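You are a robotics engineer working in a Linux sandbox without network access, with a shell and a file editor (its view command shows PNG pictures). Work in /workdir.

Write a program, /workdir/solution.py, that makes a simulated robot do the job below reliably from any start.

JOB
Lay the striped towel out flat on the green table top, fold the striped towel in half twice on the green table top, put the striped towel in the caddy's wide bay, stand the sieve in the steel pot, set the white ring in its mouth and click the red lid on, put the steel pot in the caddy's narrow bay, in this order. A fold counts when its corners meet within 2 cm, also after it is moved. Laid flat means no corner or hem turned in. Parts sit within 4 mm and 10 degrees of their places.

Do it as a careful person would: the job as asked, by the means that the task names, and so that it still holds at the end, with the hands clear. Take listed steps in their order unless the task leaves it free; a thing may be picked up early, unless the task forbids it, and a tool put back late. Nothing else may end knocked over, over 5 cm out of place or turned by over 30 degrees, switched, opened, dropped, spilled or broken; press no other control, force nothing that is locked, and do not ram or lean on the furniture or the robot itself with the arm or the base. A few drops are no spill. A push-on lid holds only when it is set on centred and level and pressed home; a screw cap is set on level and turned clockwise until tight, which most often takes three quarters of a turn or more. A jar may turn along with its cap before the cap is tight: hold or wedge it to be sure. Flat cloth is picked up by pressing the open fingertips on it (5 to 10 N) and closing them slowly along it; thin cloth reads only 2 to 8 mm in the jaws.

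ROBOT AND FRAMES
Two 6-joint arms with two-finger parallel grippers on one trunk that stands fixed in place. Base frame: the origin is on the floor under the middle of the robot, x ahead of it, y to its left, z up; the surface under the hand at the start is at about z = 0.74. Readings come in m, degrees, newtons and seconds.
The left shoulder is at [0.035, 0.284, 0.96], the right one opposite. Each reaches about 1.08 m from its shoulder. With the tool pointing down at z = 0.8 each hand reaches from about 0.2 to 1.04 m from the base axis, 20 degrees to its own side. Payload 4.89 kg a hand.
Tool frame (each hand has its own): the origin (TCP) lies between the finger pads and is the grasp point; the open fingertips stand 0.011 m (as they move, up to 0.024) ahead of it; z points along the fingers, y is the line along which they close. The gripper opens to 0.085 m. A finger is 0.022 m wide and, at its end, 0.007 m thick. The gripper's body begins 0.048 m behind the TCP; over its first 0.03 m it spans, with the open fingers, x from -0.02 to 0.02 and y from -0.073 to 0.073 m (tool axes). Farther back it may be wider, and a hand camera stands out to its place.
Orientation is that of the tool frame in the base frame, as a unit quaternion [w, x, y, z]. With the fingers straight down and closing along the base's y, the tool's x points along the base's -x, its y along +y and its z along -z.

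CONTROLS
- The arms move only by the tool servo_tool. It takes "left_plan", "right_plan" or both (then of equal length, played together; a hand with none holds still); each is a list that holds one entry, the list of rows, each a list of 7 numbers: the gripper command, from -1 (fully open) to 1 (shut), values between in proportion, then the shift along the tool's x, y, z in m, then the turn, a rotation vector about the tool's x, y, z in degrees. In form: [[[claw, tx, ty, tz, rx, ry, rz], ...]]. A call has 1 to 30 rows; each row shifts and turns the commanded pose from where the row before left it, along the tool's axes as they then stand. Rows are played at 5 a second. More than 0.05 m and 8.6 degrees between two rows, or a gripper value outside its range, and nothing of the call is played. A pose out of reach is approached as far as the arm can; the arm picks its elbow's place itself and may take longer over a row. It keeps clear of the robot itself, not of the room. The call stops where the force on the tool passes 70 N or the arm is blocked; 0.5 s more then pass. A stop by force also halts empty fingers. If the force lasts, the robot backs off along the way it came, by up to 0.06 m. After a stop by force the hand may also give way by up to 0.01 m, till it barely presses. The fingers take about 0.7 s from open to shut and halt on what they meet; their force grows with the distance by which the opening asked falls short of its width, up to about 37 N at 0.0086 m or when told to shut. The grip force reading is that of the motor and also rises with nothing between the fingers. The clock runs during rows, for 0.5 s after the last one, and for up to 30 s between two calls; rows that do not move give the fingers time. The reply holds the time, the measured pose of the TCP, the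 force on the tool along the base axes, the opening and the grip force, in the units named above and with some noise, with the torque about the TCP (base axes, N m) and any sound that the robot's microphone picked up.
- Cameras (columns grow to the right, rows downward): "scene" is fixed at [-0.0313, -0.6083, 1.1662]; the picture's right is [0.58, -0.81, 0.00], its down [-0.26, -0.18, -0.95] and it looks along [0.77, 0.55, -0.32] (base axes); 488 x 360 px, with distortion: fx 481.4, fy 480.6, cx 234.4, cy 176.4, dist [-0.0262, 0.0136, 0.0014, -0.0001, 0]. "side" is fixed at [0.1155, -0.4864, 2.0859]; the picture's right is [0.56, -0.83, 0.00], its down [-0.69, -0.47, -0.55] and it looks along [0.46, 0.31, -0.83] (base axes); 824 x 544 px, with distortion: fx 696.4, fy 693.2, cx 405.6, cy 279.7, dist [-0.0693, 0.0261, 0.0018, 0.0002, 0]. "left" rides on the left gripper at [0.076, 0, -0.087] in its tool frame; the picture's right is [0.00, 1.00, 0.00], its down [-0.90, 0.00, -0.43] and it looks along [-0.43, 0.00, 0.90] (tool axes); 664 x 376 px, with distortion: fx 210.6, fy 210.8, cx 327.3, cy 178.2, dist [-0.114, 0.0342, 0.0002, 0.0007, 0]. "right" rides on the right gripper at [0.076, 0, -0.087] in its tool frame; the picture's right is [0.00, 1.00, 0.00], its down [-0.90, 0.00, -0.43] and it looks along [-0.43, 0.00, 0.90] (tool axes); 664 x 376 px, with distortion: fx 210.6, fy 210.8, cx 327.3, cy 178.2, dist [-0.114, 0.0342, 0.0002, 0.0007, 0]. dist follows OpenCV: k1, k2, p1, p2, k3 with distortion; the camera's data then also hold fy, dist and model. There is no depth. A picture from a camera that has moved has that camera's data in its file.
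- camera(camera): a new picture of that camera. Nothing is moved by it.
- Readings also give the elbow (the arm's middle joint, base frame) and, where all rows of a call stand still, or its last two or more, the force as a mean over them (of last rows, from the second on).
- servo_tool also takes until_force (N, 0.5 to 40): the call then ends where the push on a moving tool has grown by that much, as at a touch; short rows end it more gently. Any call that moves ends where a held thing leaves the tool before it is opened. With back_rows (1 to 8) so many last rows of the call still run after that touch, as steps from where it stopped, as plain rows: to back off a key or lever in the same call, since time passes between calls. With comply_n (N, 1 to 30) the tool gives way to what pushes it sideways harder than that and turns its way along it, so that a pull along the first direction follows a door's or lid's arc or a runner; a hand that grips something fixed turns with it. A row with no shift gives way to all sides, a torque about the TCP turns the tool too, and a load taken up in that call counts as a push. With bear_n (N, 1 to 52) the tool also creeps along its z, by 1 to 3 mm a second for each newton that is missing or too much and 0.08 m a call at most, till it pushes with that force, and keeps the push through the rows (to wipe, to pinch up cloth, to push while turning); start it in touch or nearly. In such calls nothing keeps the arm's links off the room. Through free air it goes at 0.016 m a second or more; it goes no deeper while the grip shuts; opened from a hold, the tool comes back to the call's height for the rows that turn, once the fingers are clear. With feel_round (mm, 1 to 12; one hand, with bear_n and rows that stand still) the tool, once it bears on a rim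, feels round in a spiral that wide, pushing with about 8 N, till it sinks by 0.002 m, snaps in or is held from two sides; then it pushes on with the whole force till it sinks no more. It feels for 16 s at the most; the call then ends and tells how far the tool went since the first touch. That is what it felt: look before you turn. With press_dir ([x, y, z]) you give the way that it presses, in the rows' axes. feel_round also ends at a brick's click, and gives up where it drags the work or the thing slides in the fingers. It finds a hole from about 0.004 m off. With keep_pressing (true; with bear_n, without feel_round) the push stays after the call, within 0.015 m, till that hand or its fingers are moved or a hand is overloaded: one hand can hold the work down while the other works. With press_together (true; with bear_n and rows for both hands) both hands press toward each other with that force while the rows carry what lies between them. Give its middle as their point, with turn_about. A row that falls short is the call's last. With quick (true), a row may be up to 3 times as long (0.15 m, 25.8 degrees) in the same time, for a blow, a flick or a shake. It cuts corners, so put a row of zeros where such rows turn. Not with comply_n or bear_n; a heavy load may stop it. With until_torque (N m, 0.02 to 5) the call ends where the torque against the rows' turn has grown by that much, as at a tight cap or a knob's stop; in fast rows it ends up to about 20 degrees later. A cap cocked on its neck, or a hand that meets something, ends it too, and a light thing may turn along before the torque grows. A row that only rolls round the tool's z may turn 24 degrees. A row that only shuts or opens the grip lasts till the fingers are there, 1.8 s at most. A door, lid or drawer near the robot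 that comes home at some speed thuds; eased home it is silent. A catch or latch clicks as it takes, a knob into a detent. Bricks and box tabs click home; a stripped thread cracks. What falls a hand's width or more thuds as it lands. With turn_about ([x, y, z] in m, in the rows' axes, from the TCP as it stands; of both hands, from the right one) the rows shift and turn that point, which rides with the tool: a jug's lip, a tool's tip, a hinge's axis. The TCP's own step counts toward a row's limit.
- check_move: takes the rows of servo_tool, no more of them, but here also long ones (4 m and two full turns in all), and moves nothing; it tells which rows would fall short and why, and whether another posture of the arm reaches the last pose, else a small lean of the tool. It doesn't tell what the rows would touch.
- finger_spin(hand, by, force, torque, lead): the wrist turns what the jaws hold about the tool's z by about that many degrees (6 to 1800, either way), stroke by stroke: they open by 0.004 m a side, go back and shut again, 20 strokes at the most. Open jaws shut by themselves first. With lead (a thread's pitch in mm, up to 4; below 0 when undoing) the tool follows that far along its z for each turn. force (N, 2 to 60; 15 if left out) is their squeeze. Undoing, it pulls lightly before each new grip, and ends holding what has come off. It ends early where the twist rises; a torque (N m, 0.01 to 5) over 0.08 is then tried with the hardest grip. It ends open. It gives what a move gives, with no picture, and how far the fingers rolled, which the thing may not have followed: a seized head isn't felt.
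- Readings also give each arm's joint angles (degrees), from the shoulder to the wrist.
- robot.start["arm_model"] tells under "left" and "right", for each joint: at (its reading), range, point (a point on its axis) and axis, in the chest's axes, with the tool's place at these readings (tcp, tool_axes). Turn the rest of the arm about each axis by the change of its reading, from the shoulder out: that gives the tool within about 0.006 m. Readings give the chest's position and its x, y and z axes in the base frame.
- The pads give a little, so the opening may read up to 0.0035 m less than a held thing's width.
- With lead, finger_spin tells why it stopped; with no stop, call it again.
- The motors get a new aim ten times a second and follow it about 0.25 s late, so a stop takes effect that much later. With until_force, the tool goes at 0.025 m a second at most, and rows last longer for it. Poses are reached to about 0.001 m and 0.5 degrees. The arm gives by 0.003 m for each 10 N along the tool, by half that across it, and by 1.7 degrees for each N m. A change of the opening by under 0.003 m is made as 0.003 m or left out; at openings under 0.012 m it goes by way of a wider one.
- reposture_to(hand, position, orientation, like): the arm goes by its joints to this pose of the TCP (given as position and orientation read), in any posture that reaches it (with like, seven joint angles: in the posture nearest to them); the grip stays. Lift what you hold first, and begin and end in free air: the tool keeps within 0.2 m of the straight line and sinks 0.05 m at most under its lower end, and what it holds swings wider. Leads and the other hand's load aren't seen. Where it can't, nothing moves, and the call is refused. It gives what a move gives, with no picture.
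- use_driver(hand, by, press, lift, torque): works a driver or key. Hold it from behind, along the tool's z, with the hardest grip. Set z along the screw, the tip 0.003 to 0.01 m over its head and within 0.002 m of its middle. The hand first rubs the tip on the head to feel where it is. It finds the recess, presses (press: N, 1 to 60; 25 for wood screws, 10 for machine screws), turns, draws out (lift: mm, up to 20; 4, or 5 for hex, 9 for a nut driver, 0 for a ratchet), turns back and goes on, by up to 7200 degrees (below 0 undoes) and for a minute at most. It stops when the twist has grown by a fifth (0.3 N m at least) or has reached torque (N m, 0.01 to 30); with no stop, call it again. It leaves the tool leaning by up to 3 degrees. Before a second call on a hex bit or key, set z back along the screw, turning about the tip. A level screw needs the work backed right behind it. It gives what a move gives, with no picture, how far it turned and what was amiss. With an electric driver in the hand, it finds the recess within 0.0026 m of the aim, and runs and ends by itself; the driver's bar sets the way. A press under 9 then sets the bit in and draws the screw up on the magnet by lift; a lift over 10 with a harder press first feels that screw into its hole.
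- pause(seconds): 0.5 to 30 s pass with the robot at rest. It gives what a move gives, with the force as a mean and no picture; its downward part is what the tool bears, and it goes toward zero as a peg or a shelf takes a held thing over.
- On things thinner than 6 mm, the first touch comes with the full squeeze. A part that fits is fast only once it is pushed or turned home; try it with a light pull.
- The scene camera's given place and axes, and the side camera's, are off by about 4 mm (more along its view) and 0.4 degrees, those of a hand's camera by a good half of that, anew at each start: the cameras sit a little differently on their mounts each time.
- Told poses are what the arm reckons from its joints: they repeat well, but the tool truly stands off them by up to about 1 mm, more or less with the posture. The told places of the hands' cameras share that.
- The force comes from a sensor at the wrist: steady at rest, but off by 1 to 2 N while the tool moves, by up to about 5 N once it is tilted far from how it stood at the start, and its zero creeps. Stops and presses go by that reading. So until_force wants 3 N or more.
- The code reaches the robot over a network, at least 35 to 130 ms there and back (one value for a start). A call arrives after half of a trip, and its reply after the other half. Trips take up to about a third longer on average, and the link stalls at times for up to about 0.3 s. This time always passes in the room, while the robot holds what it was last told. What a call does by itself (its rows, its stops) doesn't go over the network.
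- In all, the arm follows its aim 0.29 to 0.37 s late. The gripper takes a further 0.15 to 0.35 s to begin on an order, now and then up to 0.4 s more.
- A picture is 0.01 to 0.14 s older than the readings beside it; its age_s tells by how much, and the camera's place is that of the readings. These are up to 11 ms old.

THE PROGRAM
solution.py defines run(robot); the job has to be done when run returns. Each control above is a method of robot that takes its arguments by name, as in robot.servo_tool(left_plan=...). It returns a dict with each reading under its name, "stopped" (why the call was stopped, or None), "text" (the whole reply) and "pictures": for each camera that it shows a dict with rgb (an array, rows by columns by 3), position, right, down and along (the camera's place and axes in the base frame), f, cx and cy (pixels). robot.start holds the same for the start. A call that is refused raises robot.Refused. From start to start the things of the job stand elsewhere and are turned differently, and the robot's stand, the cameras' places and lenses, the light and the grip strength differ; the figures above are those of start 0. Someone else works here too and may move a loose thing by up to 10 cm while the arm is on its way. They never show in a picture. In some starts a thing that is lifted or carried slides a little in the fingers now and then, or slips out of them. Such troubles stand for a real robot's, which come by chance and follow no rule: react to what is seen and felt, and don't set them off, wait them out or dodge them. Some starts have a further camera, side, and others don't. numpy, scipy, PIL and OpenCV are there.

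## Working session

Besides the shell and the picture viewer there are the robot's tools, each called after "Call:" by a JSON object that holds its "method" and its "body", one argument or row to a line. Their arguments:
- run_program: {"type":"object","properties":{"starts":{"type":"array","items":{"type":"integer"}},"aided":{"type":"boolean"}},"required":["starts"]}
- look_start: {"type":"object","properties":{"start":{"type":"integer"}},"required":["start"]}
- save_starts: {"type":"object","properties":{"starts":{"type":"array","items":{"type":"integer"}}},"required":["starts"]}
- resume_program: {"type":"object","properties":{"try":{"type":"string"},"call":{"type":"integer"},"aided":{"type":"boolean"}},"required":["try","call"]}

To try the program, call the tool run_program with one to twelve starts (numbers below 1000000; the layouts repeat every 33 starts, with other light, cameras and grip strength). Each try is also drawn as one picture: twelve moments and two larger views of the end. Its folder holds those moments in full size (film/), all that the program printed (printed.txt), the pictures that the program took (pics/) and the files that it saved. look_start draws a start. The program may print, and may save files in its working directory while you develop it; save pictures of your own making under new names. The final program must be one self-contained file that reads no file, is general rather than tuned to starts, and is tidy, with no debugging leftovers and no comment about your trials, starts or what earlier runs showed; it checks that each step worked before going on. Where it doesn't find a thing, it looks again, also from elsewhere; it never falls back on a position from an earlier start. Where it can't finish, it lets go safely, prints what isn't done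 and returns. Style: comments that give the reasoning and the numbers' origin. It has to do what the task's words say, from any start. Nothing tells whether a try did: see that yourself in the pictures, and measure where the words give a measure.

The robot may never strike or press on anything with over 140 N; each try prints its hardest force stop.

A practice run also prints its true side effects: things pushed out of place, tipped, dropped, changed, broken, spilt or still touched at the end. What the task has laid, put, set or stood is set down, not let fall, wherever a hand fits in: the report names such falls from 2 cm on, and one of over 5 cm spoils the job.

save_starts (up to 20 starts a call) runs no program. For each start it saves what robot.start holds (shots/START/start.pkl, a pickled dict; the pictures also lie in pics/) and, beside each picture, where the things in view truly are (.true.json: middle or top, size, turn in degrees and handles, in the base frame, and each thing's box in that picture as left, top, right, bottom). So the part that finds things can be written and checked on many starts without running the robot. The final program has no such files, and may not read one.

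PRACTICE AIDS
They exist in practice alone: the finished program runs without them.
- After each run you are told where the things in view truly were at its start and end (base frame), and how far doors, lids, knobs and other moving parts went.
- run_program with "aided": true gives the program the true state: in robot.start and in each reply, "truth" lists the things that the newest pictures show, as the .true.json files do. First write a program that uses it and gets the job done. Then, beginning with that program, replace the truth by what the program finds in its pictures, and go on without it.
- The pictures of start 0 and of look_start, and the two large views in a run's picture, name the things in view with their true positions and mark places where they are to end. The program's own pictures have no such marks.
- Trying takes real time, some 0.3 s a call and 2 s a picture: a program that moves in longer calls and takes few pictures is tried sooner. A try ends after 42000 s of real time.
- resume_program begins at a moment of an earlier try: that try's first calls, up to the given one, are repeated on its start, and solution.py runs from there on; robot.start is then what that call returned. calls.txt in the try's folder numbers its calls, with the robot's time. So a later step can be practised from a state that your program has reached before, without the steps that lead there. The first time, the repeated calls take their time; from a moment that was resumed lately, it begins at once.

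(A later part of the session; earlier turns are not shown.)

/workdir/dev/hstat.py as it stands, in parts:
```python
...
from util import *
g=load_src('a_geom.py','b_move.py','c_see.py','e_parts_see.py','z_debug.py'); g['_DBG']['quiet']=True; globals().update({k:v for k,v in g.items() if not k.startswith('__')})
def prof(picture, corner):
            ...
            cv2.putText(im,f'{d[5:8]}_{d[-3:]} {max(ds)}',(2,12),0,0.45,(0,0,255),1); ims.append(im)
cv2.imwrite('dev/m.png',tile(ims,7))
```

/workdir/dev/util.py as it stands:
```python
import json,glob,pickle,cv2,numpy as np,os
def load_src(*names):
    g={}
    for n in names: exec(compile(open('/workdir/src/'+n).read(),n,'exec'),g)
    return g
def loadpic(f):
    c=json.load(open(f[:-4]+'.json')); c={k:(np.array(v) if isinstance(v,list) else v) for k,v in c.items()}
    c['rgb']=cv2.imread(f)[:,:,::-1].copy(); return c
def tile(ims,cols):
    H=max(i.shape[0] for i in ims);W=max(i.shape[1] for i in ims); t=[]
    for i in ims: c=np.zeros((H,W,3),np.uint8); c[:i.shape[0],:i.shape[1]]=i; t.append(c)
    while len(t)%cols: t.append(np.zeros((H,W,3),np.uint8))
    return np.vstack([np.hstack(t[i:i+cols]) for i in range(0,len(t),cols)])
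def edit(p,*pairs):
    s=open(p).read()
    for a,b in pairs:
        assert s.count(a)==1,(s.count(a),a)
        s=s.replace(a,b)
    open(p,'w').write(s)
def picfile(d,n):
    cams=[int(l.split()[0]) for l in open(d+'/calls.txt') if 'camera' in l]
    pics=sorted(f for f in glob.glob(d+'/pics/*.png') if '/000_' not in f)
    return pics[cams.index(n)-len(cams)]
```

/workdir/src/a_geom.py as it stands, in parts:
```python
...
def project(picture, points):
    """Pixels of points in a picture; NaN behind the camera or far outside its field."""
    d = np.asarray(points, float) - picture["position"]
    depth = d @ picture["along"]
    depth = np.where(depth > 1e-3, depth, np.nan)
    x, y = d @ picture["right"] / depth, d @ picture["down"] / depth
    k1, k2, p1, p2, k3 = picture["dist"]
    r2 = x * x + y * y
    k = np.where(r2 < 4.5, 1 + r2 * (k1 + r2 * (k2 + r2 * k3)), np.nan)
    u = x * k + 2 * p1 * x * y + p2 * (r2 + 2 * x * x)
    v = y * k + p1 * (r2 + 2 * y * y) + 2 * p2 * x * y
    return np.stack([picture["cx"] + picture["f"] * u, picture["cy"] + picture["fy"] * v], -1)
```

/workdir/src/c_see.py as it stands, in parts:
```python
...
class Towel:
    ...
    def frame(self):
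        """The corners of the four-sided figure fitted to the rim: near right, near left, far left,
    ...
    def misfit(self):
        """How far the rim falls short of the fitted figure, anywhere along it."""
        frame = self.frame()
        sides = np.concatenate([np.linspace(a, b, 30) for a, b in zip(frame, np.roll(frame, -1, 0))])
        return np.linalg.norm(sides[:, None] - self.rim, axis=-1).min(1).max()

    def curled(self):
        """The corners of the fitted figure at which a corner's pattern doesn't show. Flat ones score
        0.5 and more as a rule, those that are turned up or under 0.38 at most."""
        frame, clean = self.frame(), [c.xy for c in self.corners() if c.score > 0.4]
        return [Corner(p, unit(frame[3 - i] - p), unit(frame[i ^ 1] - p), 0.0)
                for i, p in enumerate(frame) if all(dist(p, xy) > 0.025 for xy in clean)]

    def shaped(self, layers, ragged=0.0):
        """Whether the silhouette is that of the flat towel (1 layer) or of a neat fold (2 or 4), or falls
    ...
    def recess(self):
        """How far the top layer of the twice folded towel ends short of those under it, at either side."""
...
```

Call:
{"method": "run_program", "body": {
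  "starts": [366,367,368,369,370,371,372,373,374,375,376,377]
}}

```text
start 366: the program ran to its end; ended at 585 s after 280 calls; force stops 0; side effects: none; picture: runs/053_start366/film.png
truly, at the start (base frame, m): striped towel middle [0.922, 0.25, 0.762], its own corners [[0.818, 0.205, 0.743], [0.882, 0.26, 0.741], [1.029, 0.329, 0.741], [0.976, 0.196, 0.754]], 18% lying open; green table top top [0.875, 0.2, 0.74], turned -90.0 degrees; caddy's wide bay top [0.905, -0.163, 0.745], turned -90.0 degrees; steel pot middle [0.665, -0.089, 0.768], turned -34.0 degrees; brass sieve middle [0.704, -0.196, 0.764], turned 93.0 degrees; splash ring middle [0.638, -0.174, 0.747], turned -165.0 degrees; washer lid middle [0.699, -0.269, 0.75], turned -118.0 degrees; caddy's narrow bay top [0.905, -0.29, 0.745], turned -90.0 degrees; folded yellow t-shirt middle [0.808, 0.598, 0.77], turned -89.0 degrees
truly, at the end (base frame, m): striped towel middle [0.899, -0.157, 0.749], its own corners [[0.795, -0.1, 0.749], [0.798, -0.099, 0.746], [0.799, -0.094, 0.75], [0.794, -0.099, 0.75]], 26% lying open; green table top top [0.875, 0.2, 0.74], turned -90.0 degrees; caddy's wide bay top [0.905, -0.163, 0.745], turned -90.0 degrees; steel pot middle [0.901, -0.29, 0.773], turned -36.0 degrees; brass sieve middle [0.901, -0.291, 0.773], turned 97.0 degrees; splash ring middle [0.9, -0.29, 0.802], turned -162.0 degrees; washer lid middle [0.901, -0.29, 0.802], turned -118.0 degrees; caddy's narrow bay top [0.905, -0.29, 0.745], turned -90.0 degrees; folded yellow t-shirt middle [0.808, 0.598, 0.77], turned -89.0 degrees; folded yellow t-shirt middle [0.803, 0.602, 0.75], turned -91.0 degrees; wooden caddy middle [0.905, -0.2, 0.756], turned -90.0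 degrees
The job is done.

start 367: the program ran to its end; ended at 498 s after 254 calls; force stops 0; side effects: none; picture: runs/053_start367/film.png
truly, at the start (base frame, m): striped towel middle [0.892, 0.228, 0.76], its own corners [[0.766, 0.186, 0.748], [0.842, 0.235, 0.741], [1.011, 0.299, 0.741], [0.933, 0.164, 0.741]], 21% lying open; green table top top [0.875, 0.15, 0.74], turned -90.0 degrees; caddy's wide bay top [0.905, -0.213, 0.745], turned -90.0 degrees; steel pot middle [0.723, -0.13, 0.768], turned 51.0 degrees; brass sieve middle [0.716, -0.205, 0.764], turned -179.0 degrees; splash ring middle [0.649, -0.286, 0.747], turned 60.0 degrees; washer lid middle [0.674, -0.37, 0.75], turned 114.0 degrees; caddy's narrow bay top [0.905, -0.34, 0.745], turned -90.0 degrees; wooden caddy middle [0.905, -0.25, 0.756], turned -90.0 degrees
truly, at the end (base frame, m): striped towel middle [0.908, -0.213, 0.749], its own corners [[0.806, -0.148, 0.746], [0.808, -0.15, 0.748], [0.809, -0.144, 0.753], [0.811, -0.146, 0.758]], 26% lying open; green table top top [0.875, 0.15, 0.74], turned -90.0 degrees; caddy's wide bay top [0.905, -0.213, 0.745], turned -90.0 degrees; steel pot middle [0.904, -0.344, 0.773], turned 49.0 degrees; brass sieve middle [0.904, -0.345, 0.773], turned 180.0 degrees; splash ring middle [0.904, -0.343, 0.802], turned 59.0 degrees; washer lid middle [0.904, -0.344, 0.802], turned 114.0 degrees; caddy's narrow bay top [0.905, -0.34, 0.745], turned -90.0 degrees; folded yellow t-shirt middle [0.808, 0.548, 0.77], turned -89.0 degrees; folded yellow t-shirt middle [0.803, 0.552, 0.75], turned -91.0 degrees; door lever middle [0.489, 0.772, 1.021], turned to -0.0 degrees (shut 0.0, open 40.0); wooden caddy middle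 [0.905, -0.25, 0.756], turned -90.0 degrees
truly, parts that move: door lever turns from 0 (shut) to 40 (open) degrees: -0 at the start, -0 to -0 on the way, -0 at the end
The job is done.

start 368: the program ran to its end; ended at 339 s after 187 calls; force stops 0; side effects: none; picture: runs/053_start368/film.png
truly, at the start (base frame, m): striped towel middle [0.899, 0.213, 0.757], its own corners [[0.785, 0.183, 0.744], [0.857, 0.223, 0.741], [1.022, 0.28, 0.741], [0.922, 0.129, 0.741]], 23% lying open; green table top top [0.875, 0.15, 0.74], turned -90.0 degrees; caddy's wide bay top [0.905, -0.213, 0.745], turned -90.0 degrees; steel pot middle [0.72, -0.125, 0.768], turned -80.0 degrees; brass sieve middle [0.69, -0.283, 0.764], turned -137.0 degrees; splash ring middle [0.696, -0.202, 0.747], turned -162.0 degrees; washer lid middle [0.69, -0.382, 0.75], turned 66.0 degrees; caddy's narrow bay top [0.905, -0.34, 0.745], turned -90.0 degrees
truly, at the end (base frame, m): striped towel middle [0.907, -0.204, 0.749], its own corners [[0.802, -0.141, 0.755], [0.803, -0.143, 0.748], [0.807, -0.142, 0.747], [0.807, -0.145, 0.746]], 26% lying open; green table top top [0.875, 0.15, 0.74], turned -90.0 degrees; caddy's wide bay top [0.905, -0.212, 0.745], turned -90.0 degrees; steel pot middle [0.902, -0.341, 0.773], turned -81.0 degrees; brass sieve middle [0.901, -0.341, 0.773], turned -136.0 degrees; splash ring middle [0.902, -0.341, 0.802], turned -162.0 degrees; washer lid middle [0.902, -0.341, 0.802], turned 66.0 degrees; caddy's narrow bay top [0.905, -0.34, 0.745], turned -90.0 degrees; folded yellow t-shirt middle [0.808, 0.548, 0.77], turned -89.0 degrees; folded yellow t-shirt middle [0.803, 0.552, 0.75], turned -91.0 degrees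; door lever middle [0.489, 0.772, 1.021], turned to -0.0 degrees (shut 0.0, open 40.0); wooden caddy middle [0.905, -0.25, 0.756], turned -90.0 degrees
truly, parts that move: door lever turns from 0 (shut) to 40 (open) degrees: -0 at the start, -0 to -0 on the way, -0 at the end
The job is done.

start 369: the program ran to its end; ended at 351 s after 194 calls; force stops 0; side effects: none; picture: runs/053_start369/film.png
truly, at the start (base frame, m): striped towel middle [0.87, 0.256, 0.76], its own corners [[0.757, 0.228, 0.757], [0.834, 0.257, 0.741], [0.994, 0.332, 0.741], [0.895, 0.164, 0.741]], 23% lying open; green table top top [0.875, 0.2, 0.74], turned -90.0 degrees; caddy's wide bay top [0.905, -0.163, 0.745], turned -90.0 degrees; steel pot middle [0.642, -0.214, 0.768], turned -19.0 degrees; brass sieve middle [0.683, -0.105, 0.764], turned -94.0 degrees; splash ring middle [0.726, -0.221, 0.747], turned 174.0 degrees; washer lid middle [0.67, -0.308, 0.75], turned 173.0 degrees; caddy's narrow bay top [0.905, -0.29, 0.745], turned -90.0 degrees; wooden caddy middle [0.905, -0.2, 0.756], turned -90.0 degrees; folded yellow t-shirt middle [0.808, 0.598, 0.77], turned -89.0 degrees
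truly, at the end (base frame, m): striped towel middle [0.908, -0.157, 0.749], its own corners [[0.806, -0.092, 0.758], [0.805, -0.095, 0.754], [0.811, -0.091, 0.753], [0.816, -0.091, 0.746]], 26% lying open; green table top top [0.875, 0.2, 0.74], turned -90.0 degrees; caddy's wide bay top [0.905, -0.163, 0.745], turned -90.0 degrees; steel pot middle [0.904, -0.291, 0.773], turned -8.0 degrees; brass sieve middle [0.905, -0.291, 0.773], turned -70.0 degrees; splash ring middle [0.904, -0.29, 0.802], turned 176.0 degrees; washer lid middle [0.904, -0.291, 0.802], turned 173.0 degrees; caddy's narrow bay top [0.905, -0.29, 0.745], turned -90.0 degrees; folded yellow t-shirt middle [0.808, 0.598, 0.77], turned -89.0 degrees; folded yellow t-shirt middle [0.803, 0.602, 0.75], turned -91.0 degrees; wooden caddy middle [0.905, -0.2, 0.756], turned -90.0 degrees; door lever middle [0.489, 0.822, 1.021], turned to -0.0 degrees (shut 0.0, open 40.0)
truly, parts that move: door lever turns from 0 (shut) to 40 (open) degrees: -0 at the start, -0 to -0 on the way, -0 at the end
The job is done.

start 370: the program ran to its end; ended at 323 s after 186 calls; force stops 0; side effects: none; picture: runs/053_start370/film.png
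truly, at the start (base frame, m): striped towel middle [0.93, 0.217, 0.756], its own corners [[0.816, 0.162, 0.754], [0.882, 0.215, 0.741], [1.046, 0.289, 0.741], [0.957, 0.33, 0.741]], 24% lying open; green table top top [0.875, 0.15, 0.74], turned -90.0 degrees; caddy's wide bay top [0.905, -0.213, 0.745], turned -90.0 degrees; steel pot middle [0.707, -0.173, 0.768], turned 125.0 degrees; brass sieve middle [0.643, -0.319, 0.764], turned 91.0 degrees; splash ring middle [0.643, -0.246, 0.747], turned -3.0 degrees; washer lid middle [0.718, -0.353, 0.75], turned 49.0 degrees; caddy's narrow bay top [0.905, -0.34, 0.745], turned -90.0 degrees; folded yellow t-shirt middle [0.808, 0.548, 0.77], turned -89.0 degrees; folded yellow t-shirt middle [0.803, 0.552, 0.75], turned -91.0 degrees; wooden caddy middle [0.905, -0.25, 0.756], turned -90.0 degrees
truly, at the end (base frame, m): striped towel middle [0.906, -0.204, 0.75], its own corners [[0.801, -0.141, 0.748], [0.804, -0.143, 0.75], [0.81, -0.141, 0.746], [0.81, -0.138, 0.747]], 26% lying open; green table top top [0.875, 0.15, 0.74], turned -90.0 degrees; caddy's wide bay top [0.905, -0.213, 0.745], turned -90.0 degrees; steel pot middle [0.903, -0.342, 0.773], turned 125.0 degrees; brass sieve middle [0.902, -0.342, 0.773], turned 92.0 degrees; splash ring middle [0.903, -0.342, 0.802], turned -3.0 degrees; washer lid middle [0.903, -0.342, 0.802], turned 49.0 degrees; caddy's narrow bay top [0.905, -0.34, 0.745], turned -90.0 degrees; folded yellow t-shirt middle [0.808, 0.548, 0.77], turned -89.0 degrees; folded yellow t-shirt middle [0.803, 0.552, 0.75], turned -91.0 degrees; wooden caddy middle [0.905, -0.25, 0.756], turned -90.0 degrees
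The job is done.

start 371: the program ran to its end; ended at 357 s after 191 calls; force stops 0; side effects: none; picture: runs/053_start371/film.png
truly, at the start (base frame, m): striped towel middle [0.906, 0.265, 0.762], its own corners [[0.793, 0.223, 0.748], [0.867, 0.274, 0.741], [1.016, 0.344, 0.741], [0.959, 0.186, 0.741]], 21% lying open; green table top top [0.875, 0.2, 0.74], turned -90.0 degrees; caddy's wide bay top [0.905, -0.163, 0.745], turned -90.0 degrees; steel pot middle [0.716, -0.07, 0.768], turned 35.0 degrees; brass sieve middle [0.636, -0.21, 0.764], turned 130.0 degrees; splash ring middle [0.728, -0.31, 0.747], turned -75.0 degrees; washer lid middle [0.633, -0.324, 0.75], turned -34.0 degrees; caddy's narrow bay top [0.905, -0.29, 0.745], turned -90.0 degrees; wooden caddy middle [0.905, -0.2, 0.756], turned -90.0 degrees
truly, at the end (base frame, m): striped towel middle [0.911, -0.156, 0.749], its own corners [[0.806, -0.097, 0.757], [0.807, -0.094, 0.747], [0.812, -0.095, 0.747], [0.814, -0.095, 0.746]], 26% lying open; green table top top [0.875, 0.2, 0.74], turned -90.0 degrees; caddy's wide bay top [0.905, -0.163, 0.745], turned -90.0 degrees; steel pot middle [0.903, -0.29, 0.773], turned 36.0 degrees; brass sieve middle [0.903, -0.289, 0.773], turned 134.0 degrees; splash ring middle [0.903, -0.291, 0.802], turned -77.0 degrees; washer lid middle [0.903, -0.29, 0.802], turned -33.0 degrees; caddy's narrow bay top [0.905, -0.29, 0.745], turned -90.0 degrees; folded yellow t-shirt middle [0.808, 0.598, 0.77], turned -89.0 degrees; folded yellow t-shirt middle [0.803, 0.602, 0.75], turned -91.0 degrees; wooden caddy middle [0.905, -0.2, 0.756], turned -90.0 degrees; door lever middle [0.489, 0.822, 1.021], turned to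 -0.0 degrees (shut 0.0, open 40.0)
truly, parts that move: door lever turns from 0 (shut) to 40 (open) degrees: -0 at the start, -0 to -0 on the way, -0 at the end
The job is done.

start 372: the program ran to its end; ended at 336 s after 189 calls; force stops 0; side effects: none; picture: runs/053_start372/film.png
truly, at the start (base frame, m): striped towel middle [0.844, 0.194, 0.759], its own corners [[0.736, 0.158, 0.744], [0.811, 0.186, 0.741], [0.948, 0.293, 0.741], [0.812, 0.222, 0.785]], 21% lying open; green table top top [0.875, 0.15, 0.74], turned -90.0 degrees; caddy's wide bay top [0.905, -0.213, 0.745], turned -90.0 degrees; steel pot middle [0.721, -0.194, 0.768], turned -176.0 degrees; brass sieve middle [0.656, -0.149, 0.764], turned -72.0 degrees; splash ring middle [0.718, -0.276, 0.747], turned -150.0 degrees; washer lid middle [0.722, -0.362, 0.75], turned 164.0 degrees; caddy's narrow bay top [0.905, -0.34, 0.745], turned -90.0 degrees; wooden caddy middle [0.905, -0.25, 0.756], turned -90.0 degrees
truly, at the end (base frame, m): striped towel middle [0.91, -0.208, 0.749], its own corners [[0.81, -0.142, 0.758], [0.811, -0.145, 0.749], [0.809, -0.143, 0.747], [0.812, -0.143, 0.746]], 26% lying open; green table top top [0.875, 0.15, 0.74], turned -90.0 degrees; caddy's wide bay top [0.905, -0.213, 0.745], turned -90.0 degrees; steel pot middle [0.902, -0.343, 0.773], turned -174.0 degrees; brass sieve middle [0.903, -0.343, 0.773], turned -71.0 degrees; splash ring middle [0.902, -0.343, 0.802], turned -149.0 degrees; washer lid middle [0.902, -0.343, 0.802], turned 165.0 degrees; caddy's narrow bay top [0.905, -0.34, 0.745], turned -90.0 degrees; folded yellow t-shirt middle [0.808, 0.548, 0.77], turned -89.0 degrees; folded yellow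 t-shirt middle [0.803, 0.552, 0.75], turned -91.0 degrees; door lever middle [0.489, 0.772, 1.021], turned to -0.0 degrees (shut 0.0, open 40.0); wooden caddy middle [0.905, -0.25, 0.756], turned -90.0 degrees
truly, parts that move: door lever turns from 0 (shut) to 40 (open) degrees: -0 at the start, -0 to -0 on the way, -0 at the end
The job is done.

start 373: the program ran to its end; ended at 356 s after 194 calls; force stops 0; side effects: none; picture: runs/053_start373/film.png
truly, at the start (base frame, m): striped towel middle [0.907, 0.221, 0.762], its own corners [[0.802, 0.167, 0.744], [0.865, 0.23, 0.741], [1.012, 0.302, 0.741], [0.95, 0.155, 0.741]], 20% lying open; green table top top [0.875, 0.15, 0.74], turned -90.0 degrees; caddy's wide bay top [0.905, -0.213, 0.745], turned -90.0 degrees; steel pot middle [0.615, -0.201, 0.768], turned -80.0 degrees; brass sieve middle [0.717, -0.172, 0.764], turned -75.0 degrees; splash ring middle [0.694, -0.315, 0.747], turned -165.0 degrees; washer lid middle [0.717, -0.418, 0.75], turned -70.0 degrees; caddy's narrow bay top [0.905, -0.34, 0.745], turned -90.0 degrees; wooden caddy middle [0.905, -0.25, 0.756], turned -90.0 degrees
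truly, at the end (base frame, m): striped towel middle [0.908, -0.205, 0.749], its own corners [[0.807, -0.142, 0.757], [0.808, -0.143, 0.75], [0.804, -0.145, 0.75], [0.806, -0.146, 0.746]], 26% lying open; green table top top [0.875, 0.15, 0.74], turned -90.0 degrees; caddy's wide bay top [0.905, -0.213, 0.745], turned -90.0 degrees; steel pot middle [0.901, -0.342, 0.773], turned -80.0 degrees; brass sieve middle [0.901, -0.342, 0.773], turned -77.0 degrees; splash ring middle [0.901, -0.342, 0.802], turned -165.0 degrees; washer lid middle [0.901, -0.342, 0.802], turned -70.0 degrees; caddy's narrow bay top [0.905, -0.34, 0.745], turned -90.0 degrees; folded yellow t-shirt middle [0.808, 0.548, 0.77], turned -89.0 degrees; folded yellow t-shirt middle [0.803, 0.552, 0.75], turned -91.0 degrees; door lever middle [0.489, 0.772, 1.021], turned to -0.0 degrees (shut 0.0, open 40.0); wooden caddy middle [0.905, -0.25, 0.756], turned -90.0 degrees
truly, parts that move: door lever turns from 0 (shut) to 40 (open) degrees: -0 at the start, -0 to -0 on the way, -0 at the end
The job is done.

start 374: the program ran to its end; ended at 475 s after 260 calls; force stops 0; side effects: none; picture: runs/053_start374/film.png
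truly, at the start (base frame, m): striped towel middle [0.842, 0.189, 0.759], its own corners [[0.715, 0.16, 0.764], [0.803, 0.201, 0.741], [0.952, 0.267, 0.741], [0.846, 0.093, 0.741]], 24% lying open; green table top top [0.875, 0.15, 0.74], turned -90.0 degrees; caddy's wide bay top [0.905, -0.213, 0.745], turned -90.0 degrees; steel pot middle [0.651, -0.274, 0.768], turned 73.0 degrees; brass sieve middle [0.703, -0.155, 0.764], turned -22.0 degrees; splash ring middle [0.73, -0.26, 0.747], turned 178.0 degrees; washer lid middle [0.704, -0.36, 0.75], turned 174.0 degrees; caddy's narrow bay top [0.905, -0.34, 0.745], turned -90.0 degrees
truly, at the end (base frame, m): striped towel middle [0.905, -0.207, 0.749], its own corners [[0.801, -0.147, 0.748], [0.802, -0.147, 0.746], [0.808, -0.143, 0.75], [0.805, -0.144, 0.748]], 26% lying open; green table top top [0.875, 0.15, 0.74], turned -90.0 degrees; caddy's wide bay top [0.905, -0.213, 0.745], turned -90.0 degrees; steel pot middle [0.902, -0.34, 0.773], turned 73.0 degrees; brass sieve middle [0.902, -0.34, 0.773], turned -21.0 degrees; splash ring middle [0.901, -0.339, 0.802], turned 178.0 degrees; washer lid middle [0.902, -0.34, 0.802], turned 174.0 degrees; caddy's narrow bay top [0.905, -0.34, 0.745], turned -90.0 degrees; folded yellow t-shirt middle [0.808, 0.548, 0.77], turned -89.0 degrees; folded yellow t-shirt middle [0.803, 0.552, 0.75], turned -91.0 degrees; door lever middle [0.489, 0.772, 1.021], turned to -0.0 degrees (shut 0.0, open 40.0); wooden caddy middle [0.905, -0.25, 0.756], turned -90.0 degrees
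truly, parts that move: door lever turns from 0 (shut) to 40 (open) degrees: -0 at the start, -0 to -0 on the way, -0 at the end
The job is done.

start 375: the program ran to its end; ended at 679 s after 344 calls; force stops 0; side effects: none; picture: runs/053_start375/film.png
truly, at the start (base frame, m): striped towel middle [0.899, 0.276, 0.76], its own corners [[0.785, 0.215, 0.763], [0.846, 0.284, 0.741], [1.017, 0.368, 0.741], [0.942, 0.212, 0.746]], 22% lying open; green table top top [0.875, 0.2, 0.74], turned -90.0 degrees; caddy's wide bay top [0.905, -0.163, 0.745], turned -90.0 degrees; steel pot middle [0.728, -0.068, 0.768], turned -144.0 degrees; brass sieve middle [0.688, -0.161, 0.764], turned 74.0 degrees; splash ring middle [0.673, -0.23, 0.747], turned 97.0 degrees; washer lid middle [0.699, -0.32, 0.75], turned -58.0 degrees; caddy's narrow bay top [0.905, -0.29, 0.745], turned -90.0 degrees; folded yellow t-shirt middle [0.808, 0.598, 0.77], turned -89.0 degrees
truly, at the end (base frame, m): striped towel middle [0.908, -0.155, 0.749], its own corners [[0.818, -0.09, 0.758], [0.81, -0.091, 0.749], [0.8, -0.102, 0.754], [0.8, -0.096, 0.746]], 26% lying open; green table top top [0.875, 0.2, 0.74], turned -90.0 degrees; caddy's wide bay top [0.905, -0.163, 0.745], turned -90.0 degrees; steel pot middle [0.903, -0.291, 0.773], turned -145.0 degrees; brass sieve middle [0.905, -0.291, 0.773], turned 71.0 degrees; splash ring middle [0.903, -0.292, 0.802], turned 98.0 degrees; washer lid middle [0.903, -0.291, 0.802], turned -58.0 degrees; caddy's narrow bay top [0.905, -0.29, 0.745], turned -90.0 degrees; folded yellow t-shirt middle [0.808, 0.598, 0.77], turned -89.0 degrees; folded yellow t-shirt middle [0.803, 0.602, 0.75], turned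 -91.0 degrees; wooden caddy middle [0.905, -0.2, 0.756], turned -90.0 degrees; door lever middle [0.489, 0.822, 1.021], turned to -0.0 degrees (shut 0.0, open 40.0)
truly, parts that move: door lever turns from 0 (shut) to 40 (open) degrees: -0 at the start, -0 to -0 on the way, -0 at the end
The job is done.

start 376: the program ran to its end; ended at 1002 s after 468 calls; force stops 0; side effects: none; picture: runs/053_start376/film.png
truly, at the start (base frame, m): striped towel middle [0.903, 0.219, 0.758], its own corners [[0.786, 0.174, 0.768], [0.857, 0.221, 0.741], [1.005, 0.266, 0.748], [0.89, 0.315, 0.741]], 24% lying open; green table top top [0.875, 0.15, 0.74], turned -90.0 degrees; caddy's wide bay top [0.905, -0.213, 0.745], turned -90.0 degrees; steel pot middle [0.733, -0.17, 0.768], turned 85.0 degrees; brass sieve middle [0.722, -0.25, 0.764], turned -172.0 degrees; splash ring middle [0.646, -0.184, 0.747], turned -39.0 degrees; washer lid middle [0.682, -0.362, 0.75], turned -2.0 degrees; caddy's narrow bay top [0.905, -0.34, 0.745], turned -90.0 degrees; wooden caddy middle [0.905, -0.25, 0.756], turned -90.0 degrees
truly, at the end (base frame, m): striped towel middle [0.899, -0.21, 0.75], its own corners [[0.793, -0.156, 0.752], [0.797, -0.158, 0.746], [0.802, -0.145, 0.761], [0.798, -0.153, 0.751]], 26% lying open; green table top top [0.875, 0.15, 0.74], turned -90.0 degrees; caddy's wide bay top [0.905, -0.213, 0.745], turned -90.0 degrees; steel pot middle [0.903, -0.338, 0.773], turned 83.0 degrees; brass sieve middle [0.903, -0.337, 0.773], turned -177.0 degrees; splash ring middle [0.903, -0.338, 0.802], turned -39.0 degrees; washer lid middle [0.903, -0.338, 0.802], turned 1.0 degrees; caddy's narrow bay top [0.905,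 -0.341, 0.745], turned -90.0 degrees; folded yellow t-shirt middle [0.808, 0.548, 0.77], turned -89.0 degrees; folded yellow t-shirt middle [0.803, 0.552, 0.75], turned -91.0 degrees; wooden caddy middle [0.905, -0.251, 0.756], turned -90.0 degrees
The job is done.

start 377: the program ran to its end; ended at 657 s after 330 calls; force stops 0; side effects: none; picture: runs/053_start377/film.png
truly, at the start (base frame, m): striped towel middle [0.906, 0.208, 0.758], its own corners [[0.772, 0.193, 0.773], [0.868, 0.216, 0.741], [1.013, 0.286, 0.741], [0.92, 0.109, 0.741]], 25% lying open; green table top top [0.875, 0.2, 0.74], turned -90.0 degrees; caddy's wide bay top [0.905, -0.163, 0.745], turned -90.0 degrees; steel pot middle [0.653, -0.066, 0.768], turned 9.0 degrees; brass sieve middle [0.659, -0.139, 0.764], turned 169.0 degrees; splash ring middle [0.731, -0.073, 0.747], turned 84.0 degrees; washer lid middle [0.684, -0.224, 0.75], turned -122.0 degrees; caddy's narrow bay top [0.905, -0.29, 0.745], turned -90.0 degrees; wooden caddy middle [0.905, -0.2, 0.756], turned -90.0 degrees
truly, at the end (base frame, m): striped towel middle [0.903, -0.154, 0.75], its own corners [[0.807, -0.088, 0.748], [0.808, -0.088, 0.752], [0.796, -0.092, 0.746], [0.796, -0.101, 0.75]], 27% lying open; green table top top [0.875, 0.2, 0.74], turned -90.0 degrees; caddy's wide bay top [0.905, -0.163, 0.745], turned -90.0 degrees; steel pot middle [0.899, -0.29, 0.773], turned 7.0 degrees; brass sieve middle [0.9, -0.29, 0.773], turned 168.0 degrees; splash ring middle [0.9, -0.29, 0.802], turned 80.0 degrees; washer lid middle [0.899, -0.29, 0.802], turned -123.0 degrees; caddy's narrow bay top [0.905, -0.29, 0.745], turned -90.0 degrees; folded yellow t-shirt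 middle [0.808, 0.598, 0.77], turned -89.0 degrees; folded yellow t-shirt middle [0.803, 0.602, 0.75], turned -91.0 degrees; wooden caddy middle [0.905, -0.2, 0.756], turned -90.0 degrees; door lever middle [0.489, 0.822, 1.021], turned to -0.0 degrees (shut 0.0, open 40.0)
truly, parts that move: door lever turns from 0 (shut) to 40 (open) degrees: -0 at the start, -0 to -0 on the way, -0 at the end
The job is done.
```

```bash
cd /workdir && ls runs/053_start375 && cat runs/053_start375/printed.txt && python3 - <<'E'
import numpy as np, itertools
C={366:[[0.795,-0.1,0.749],[0.798,-0.099,0.746],[0.799,-0.094,0.75],[0.794,-0.099,0.75]],
367:[[0.806,-0.148,0.746],[0.808,-0.15,0.748],[0.809,-0.144,0.753],[0.811,-0.146,0.758]],
368:[[0.802,-0.141,0.755],[0.803,-0.143,0.748],[0.807,-0.142,0.747],[0.807,-0.145,0.746]],
369:[[0.806,-0.092,0.758],[0.805,-0.095,0.754],[0.811,-0.091,0.753],[0.816,-0.091,0.746]],
370:[[0.801,-0.141,0.748],[0.804,-0.143,0.75],[0.81,-0.141,0.746],[0.81,-0.138,0.747]],
371:[[0.806,-0.097,0.757],[0.807,-0.094,0.747],[0.812,-0.095,0.747],[0.814,-0.095,0.746]],
372:[[0.81,-0.142,0.758],[0.811,-0.145,0.749],[0.809,-0.143,0.747],[0.812,-0.143,0.746]],
373:[[0.807,-0.142,0.757],[0.808,-0.143,0.75],[0.804,-0.145,0.75],[0.806,-0.146,0.746]],
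374:[[0.801,-0.147,0.748],[0.802,-0.147,0.746],[0.808,-0.143,0.75],[0.805,-0.144,0.748]],
375:[[0.818,-0.09,0.758],[0.81,-0.091,0.749],[0.8,-0.102,0.754],[0.8,-0.096,0.746]],
376:[[0.793,-0.156,0.752],[0.797,-0.158,0.746],[0.802,-0.145,0.761],[0.798,-0.153,0.751]],
377:[[0.807,-0.088,0.748],[0.808,-0.088,0.752],[0.796,-0.092,0.746],[0.796,-0.101,0.75]]}
for k,c in C.items():
    c=np.array(c); print(k,{f'{i}{j}':round(1000*np.linalg.norm(c[i]-c[j]),1) for i,j in itertools.combinations(range(4),2)})
E
```

```text
calls.txt
film
film.png
pics
printed.txt
solution.py
The job is done.
366 {'01': np.float64(4.4), '02': np.float64(7.3), '03': np.float64(1.7), '12': np.float64(6.5), '13': np.float64(5.7), '23': np.float64(7.1)}
367 {'01': np.float64(3.5), '02': np.float64(8.6), '03': np.float64(13.2), '12': np.float64(7.9), '13': np.float64(11.2), '23': np.float64(5.7)}
368 {'01': np.float64(7.3), '02': np.float64(9.5), '03': np.float64(11.0), '12': np.float64(4.2), '13': np.float64(4.9), '23': np.float64(3.2)}
369 {'01': np.float64(5.1), '02': np.float64(7.1), '03': np.float64(15.7), '12': np.float64(7.3), '13': np.float64(14.2), '23': np.float64(8.6)}
370 {'01': np.float64(4.1), '02': np.float64(9.2), '03': np.float64(9.5), '12': np.float64(7.5), '13': np.float64(8.4), '23': np.float64(3.2)}
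371 {'01': np.float64(10.5), '02': np.float64(11.8), '03': np.float64(13.7), '12': np.float64(5.1), '13': np.float64(7.1), '23': np.float64(2.2)}
372 {'01': np.float64(9.5), '02': np.float64(11.1), '03': np.float64(12.2), '12': np.float64(3.5), '13': np.float64(3.7), '23': np.float64(3.2)}
373 {'01': np.float64(7.1), '02': np.float64(8.2), '03': np.float64(11.7), '12': np.float64(4.5), '13': np.float64(5.4), '23': np.float64(4.6)}
374 {'01': np.float64(2.2), '02': np.float64(8.3), '03': np.float64(5.0), '12': np.float64(8.2), '13': np.float64(4.7), '23': np.float64(3.7)}
375 {'01': np.float64(12.1), '02': np.float64(22.0), '03': np.float64(22.4), '12': np.float64(15.7), '13': np.float64(11.6), '23': np.float64(10.0)}
376 {'01': np.float64(7.5), '02': np.float64(16.8), '03': np.float64(5.9), '12': np.float64(20.5), '13': np.float64(7.1), '23': np.float64(13.4)}
377 {'01': np.float64(4.1), '02': np.float64(11.9), '03': np.float64(17.1), '12': np.float64(14.0), '13': np.float64(17.8), '23': np.float64(9.8)}
```

View /workdir/runs/053_start375/film.png

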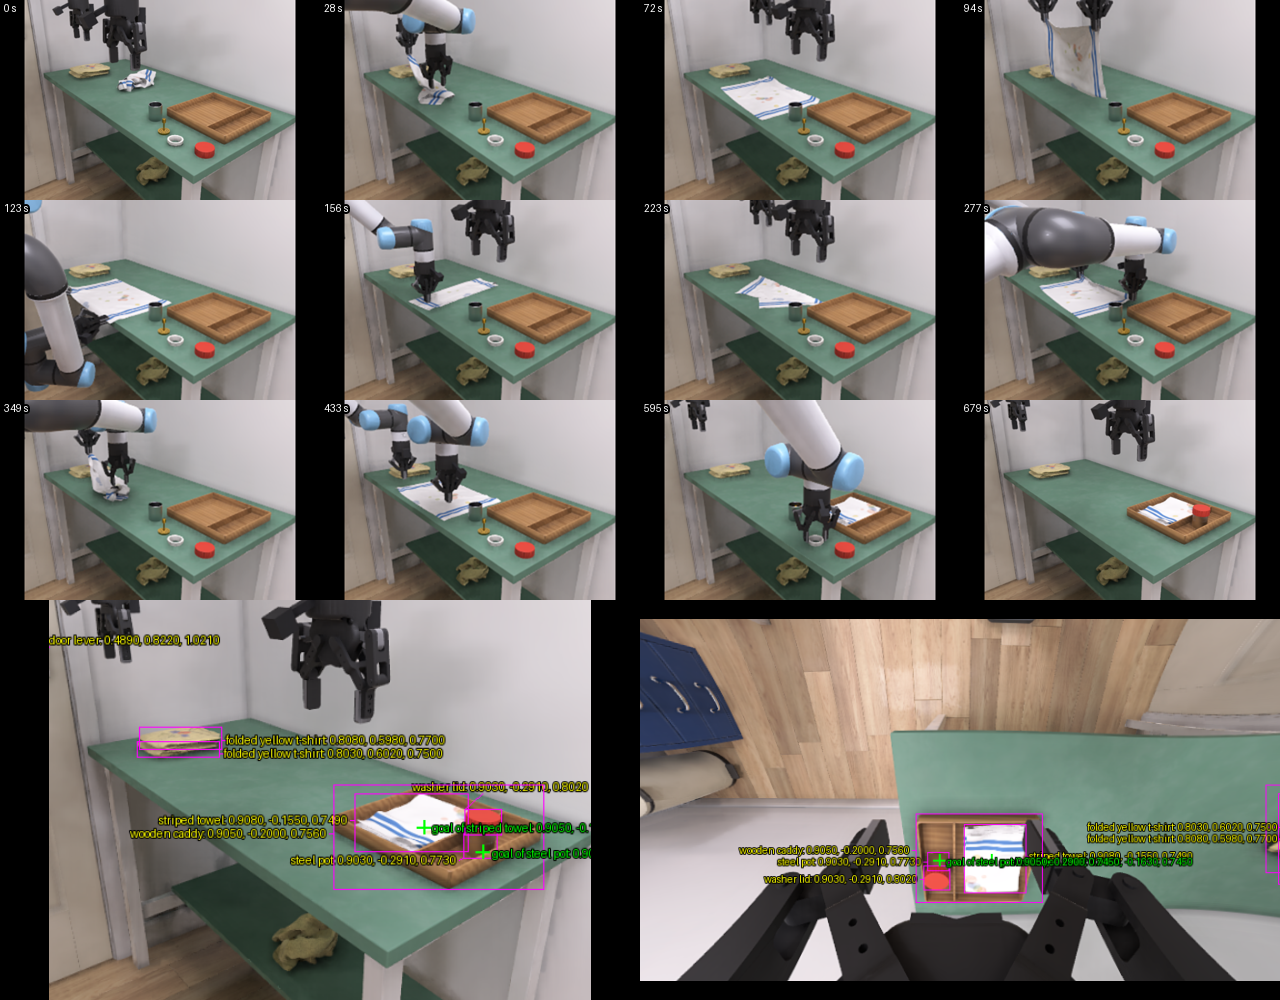

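```bash
cd /workdir && cat > dev/seq.py <<'E'
"""montage of all top views of the towel in an (unaided) run: python3 dev/seq.py 053_start375"""
import sys; sys.path.insert(0,'/workdir/dev')
from util import *
g=load_src('a_geom.py','b_move.py','c_see.py'); g['log']=lambda *a,**k:None; g['VAR']={}
d='runs/'+sys.argv[1]
lines=[l for l in open(d+'/calls.txt') if 'camera' in l]
ims=[]
for l in lines:
    c=int(l.split()[0]); p=loadpic(picfile(d,c))
    if p['position'][2]<1.03 or p['position'][1]<-0.0 : continue
    v=g['Map'](p,0.744); t=g['Towel'](v)
    if not t.found: continue
    fr=t.frame(); s=np.sort(np.linalg.norm(fr-np.roll(fr,-1,0),axis=1))
    sh=[k for k in (1,2,4) if t.shaped(k)]
    print(l.strip()[:40],(s*1000).round(0),'misfit',round(t.misfit()*1000,1),sh,'recess',round(t.recess()*1000,1) if s[3]<0.26 else '', 'curled',len(t.curled()) if s[0]>0.24 else '')
    im=v.rgb[30:300,200:520,::-1].copy(); cv2.putText(im,f'{c} {sh}',(3,14),0,0.5,(0,0,255),1); ims.append(im)
cv2.imwrite(sys.argv[2] if len(sys.argv)>2 else 'dev/m.png',tile(ims,6))
E
head -3 runs/053_start375/calls.txt; for s in 375 376 377; do echo == $s; python3 dev/seq.py 053_start$s dev/m$s.png; done
```

```text
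1 1.8 s servo_tool
2 1.9 s camera
3 3.4 s servo_tool
== 375
2 1.9 s camera [100. 133. 254. 308.] misfit 70.5 [] recess  curled 
4 3.5 s camera [105. 148. 243. 335.] misfit 77.5 [] recess  curled 
11 25.8 s camera [154. 154. 641. 641.] misfit 107.4 [] recess  curled 
20 49.5 s camera [244. 244. 486. 486.] misfit 138.5 [] recess  curled 2
30 71.9 s camera [267. 279. 404. 408.] misfit 6.1 [1] recess  curled 0
46 106.5 s camera [272. 275. 410. 412.] misfit 4.0 [1] recess  curled 0
64 139.2 s camera [135. 139. 409. 416.] misfit 5.6 [2] recess  curled 
70 151.1 s camera [137. 139. 411. 416.] misfit 5.7 [2] recess  curled 
72 152.4 s camera [137. 139. 411. 417.] misfit 5.8 [2] recess  curled 
86 180.0 s camera [141. 142. 205. 208.] misfit 3.4 [4] recess 4.3 curled 
95 199.9 s camera [136. 226. 587. 651.] misfit 163.7 [] recess  curled 
104 221.8 s camera [230. 230. 484. 484.] misfit 122.7 [] recess  curled 
114 247.1 s camera [241. 247. 332. 400.] misfit 36.0 [] recess  curled 2
121 259.8 s camera [232. 248. 323. 406.] misfit 37.7 [] recess  curled 
123 261.1 s camera [232. 248. 322. 405.] misfit 38.6 [] recess  curled 
132 282.7 s camera [241. 266. 400. 410.] misfit 22.8 [] recess  curled 0
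140 305.3 s camera [174. 190. 473. 544.] misfit 114.9 [] recess  curled 
149 328.1 s camera [119. 213. 232. 392.] misfit 79.1 [] recess  curled 
157 347.1 s camera [170. 170. 613. 613.] misfit 122.2 [] recess  curled 
166 370.2 s camera [171. 269. 286. 441.] misfit 37.3 [] recess  curled 
176 393.3 s camera [262. 275. 389. 408.] misfit 13.0 [] recess  curled 1
178 394.7 s camera [261. 277. 391. 408.] misfit 11.9 [] recess  curled 0
193 427.6 s camera [272. 272. 403. 410.] misfit 8.0 [1] recess  curled 0
211 461.6 s camera [135. 140. 412. 415.] misfit 7.8 [2] recess  curled 
217 473.5 s camera [136. 140. 414. 417.] misfit 7.3 [2] recess  curled 
219 474.9 s camera [137. 140. 416. 417.] misfit 7.4 [2] recess  curled 
233 502.5 s camera [139. 143. 207. 211.] misfit 4.7 [4] recess 6.4 curled 
241 518.6 s camera [139. 143. 208. 210.] misfit 6.6 [4] recess 6.9 curled 
== 376
2 2.0 s camera [128. 163. 228. 250.] misfit 56.5 [] recess 34.9 curled 
4 3.5 s camera [127. 162. 242. 253.] misfit 56.0 [] recess 31.9 curled 
11 22.3 s camera [153. 153. 548. 548.] misfit 88.5 [] recess  curled 
20 48.3 s camera [172. 195. 302. 452.] misfit 26.1 [] recess  curled 
22 49.7 s camera [157. 192. 315. 446.] misfit 22.9 [] recess  curled 
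31 72.8 s camera [142. 260. 419. 428.] misfit 29.9 [] recess  curled 
33 74.1 s camera [145. 258. 419. 426.] misfit 25.7 [] recess  curled 
41 94.1 s camera [279. 281. 417. 419.] misfit 5.0 [1] recess  curled 0
57 127.6 s camera [282. 282. 414. 421.] misfit 6.9 [1] recess  curled 0
73 160.7 s camera [282. 282. 417. 423.] misfit 6.8 [1] recess  curled 0
89 194.3 s camera [279. 285. 419. 423.] misfit 7.1 [1] recess  curled 0
97 213.8 s camera [131. 131. 603. 603.] misfit 62.7 [] recess  curled 
106 235.9 s camera [181. 181. 468. 468.] misfit 134.2 [] recess  curled 
114 254.2 s camera [138. 138. 563. 563.] misfit 81.0 [] recess  curled 
123 277.6 s camera [239. 239. 438. 438.] misfit 181.6 [] recess  curled 
131 300.4 s camera [171. 171. 641. 641.] misfit 145.0 [] recess  curled 
140 323.5 s camera [248. 248. 489. 489.] misfit 177.3 [] recess  curled 4
150 345.1 s camera [217. 255. 392. 418.] misfit 81.7 [] recess  curled 
159 365.8 s camera [265. 287. 387. 418.] misfit 18.1 [] recess  curled 1
167 391.0 s camera [270. 287. 408. 422.] misfit 14.2 [] recess  curled 0
182 423.4 s camera [279. 283. 415. 421.] misfit 9.9 [1] recess  curled 0
198 457.4 s camera [277. 282. 419. 422.] misfit 4.3 [1] recess  curled 0
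200 458.9 s camera [276. 282. 419. 421.] misfit 4.5 [1] recess  curled 0
215 492.4 s camera [280. 283. 417. 422.] misfit 7.8 [1] recess  curled 0
223 513.0 s camera [ 20. 173. 591. 595.] misfit 15.2 [] recess  curled 
232 536.0 s camera [236. 236. 507. 507.] misfit 177.0 [] recess  curled 
241 556.3 s camera [227. 257. 392. 422.] misfit 14.0 [] recess  curled 
257 591.9 s camera [281. 283. 416. 421.] misfit 5.5 [1] recess  curled 0
266 612.9 s camera [276. 285. 420. 420.] misfit 4.5 [1] recess  curled 0
275 634.5 s camera [275. 282. 413. 422.] misfit 6.9 [1] recess  curled 0
283 656.7 s camera [163. 191. 471. 560.] misfit 65.4 [] recess  curled 
292 678.4 s camera [277. 278. 407. 411.] misfit 10.6 [] recess  curled 0
308 711.8 s camera [279. 283. 415. 424.] misfit 6.8 [1] recess  curled 0
324 746.8 s camera [277. 284. 417. 422.] misfit 8.6 [1] recess  curled 0
342 778.9 s camera [141. 145. 423. 429.] misfit 5.1 [2] recess  curled 
348 791.6 s camera [142. 144. 422. 427.] misfit 6.8 [2] recess  curled 
362 819.4 s camera [146. 146. 215. 217.] misfit 5.6 [4] recess 6.2 curled 
370 835.4 s camera [144. 146. 214. 214.] misfit 4.1 [4] recess 4.9 curled 
== 377
2 1.8 s camera [100. 235. 250. 345.] misfit 164.2 [] recess  curled 
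4 3.2 s camera [101. 232. 243. 344.] misfit 160.0 [] recess  curled 
11 20.1 s camera [126. 247. 551. 611.] misfit 163.7 [] recess  curled 
20 42.1 s camera [219. 219. 478. 478.] misfit 161.2 [] recess  curled 
30 64.9 s camera [251. 283. 374. 407.] misfit 22.0 [] recess  curled 2
46 100.2 s camera [271. 275. 405. 413.] misfit 5.8 [1] recess  curled 0
64 132.6 s camera [138. 138. 411. 413.] misfit 7.0 [2] recess  curled 
70 144.4 s camera [137. 141. 414. 415.] misfit 8.3 [2] recess  curled 
84 171.5 s camera [142. 146. 207. 208.] misfit 4.1 [4] recess 6.6 curled 
93 185.5 s camera [142. 143. 200. 209.] misfit 4.5 [4] recess 6.6 curled 
99 200.9 s camera [ 56. 116. 543. 585.] misfit 37.8 [] recess  curled 
110 229.0 s camera [114. 130. 285. 286.] misfit 34.3 [] recess  curled 
117 249.2 s camera [136. 208. 524. 544.] misfit 60.1 [] recess  curled 
126 270.7 s camera [135. 275. 306. 415.] misfit 50.5 [] recess  curled 
128 272.0 s camera [133. 275. 305. 416.] misfit 49.2 [] recess  curled 
137 295.4 s camera [161. 277. 325. 356.] misfit 61.3 [] recess  curled 
145 313.7 s camera [107. 217. 564. 600.] misfit 76.0 [] recess  curled 
155 337.2 s camera [123. 131. 350. 419.] misfit 60.8 [] recess  curled 
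162 355.7 s camera [174. 187. 546. 584.] misfit 92.9 [] recess  curled 
171 379.4 s camera [267. 274. 400. 410.] misfit 6.8 [1] recess  curled 0
187 411.2 s camera [270. 277. 402. 411.] misfit 8.2 [1] recess  curled 0
205 443.8 s camera [135. 139. 405. 417.] misfit 7.9 [2] recess  curled 
211 458.4 s camera [138. 138. 409. 420.] misfit 6.8 [2] recess  curled 
225 486.1 s camera [139. 143. 204. 211.] misfit 4.0 [4] recess 2.7 curled 
233 501.4 s camera [138. 142. 206. 210.] misfit 4.9 [4] recess 5.1 curled 
```

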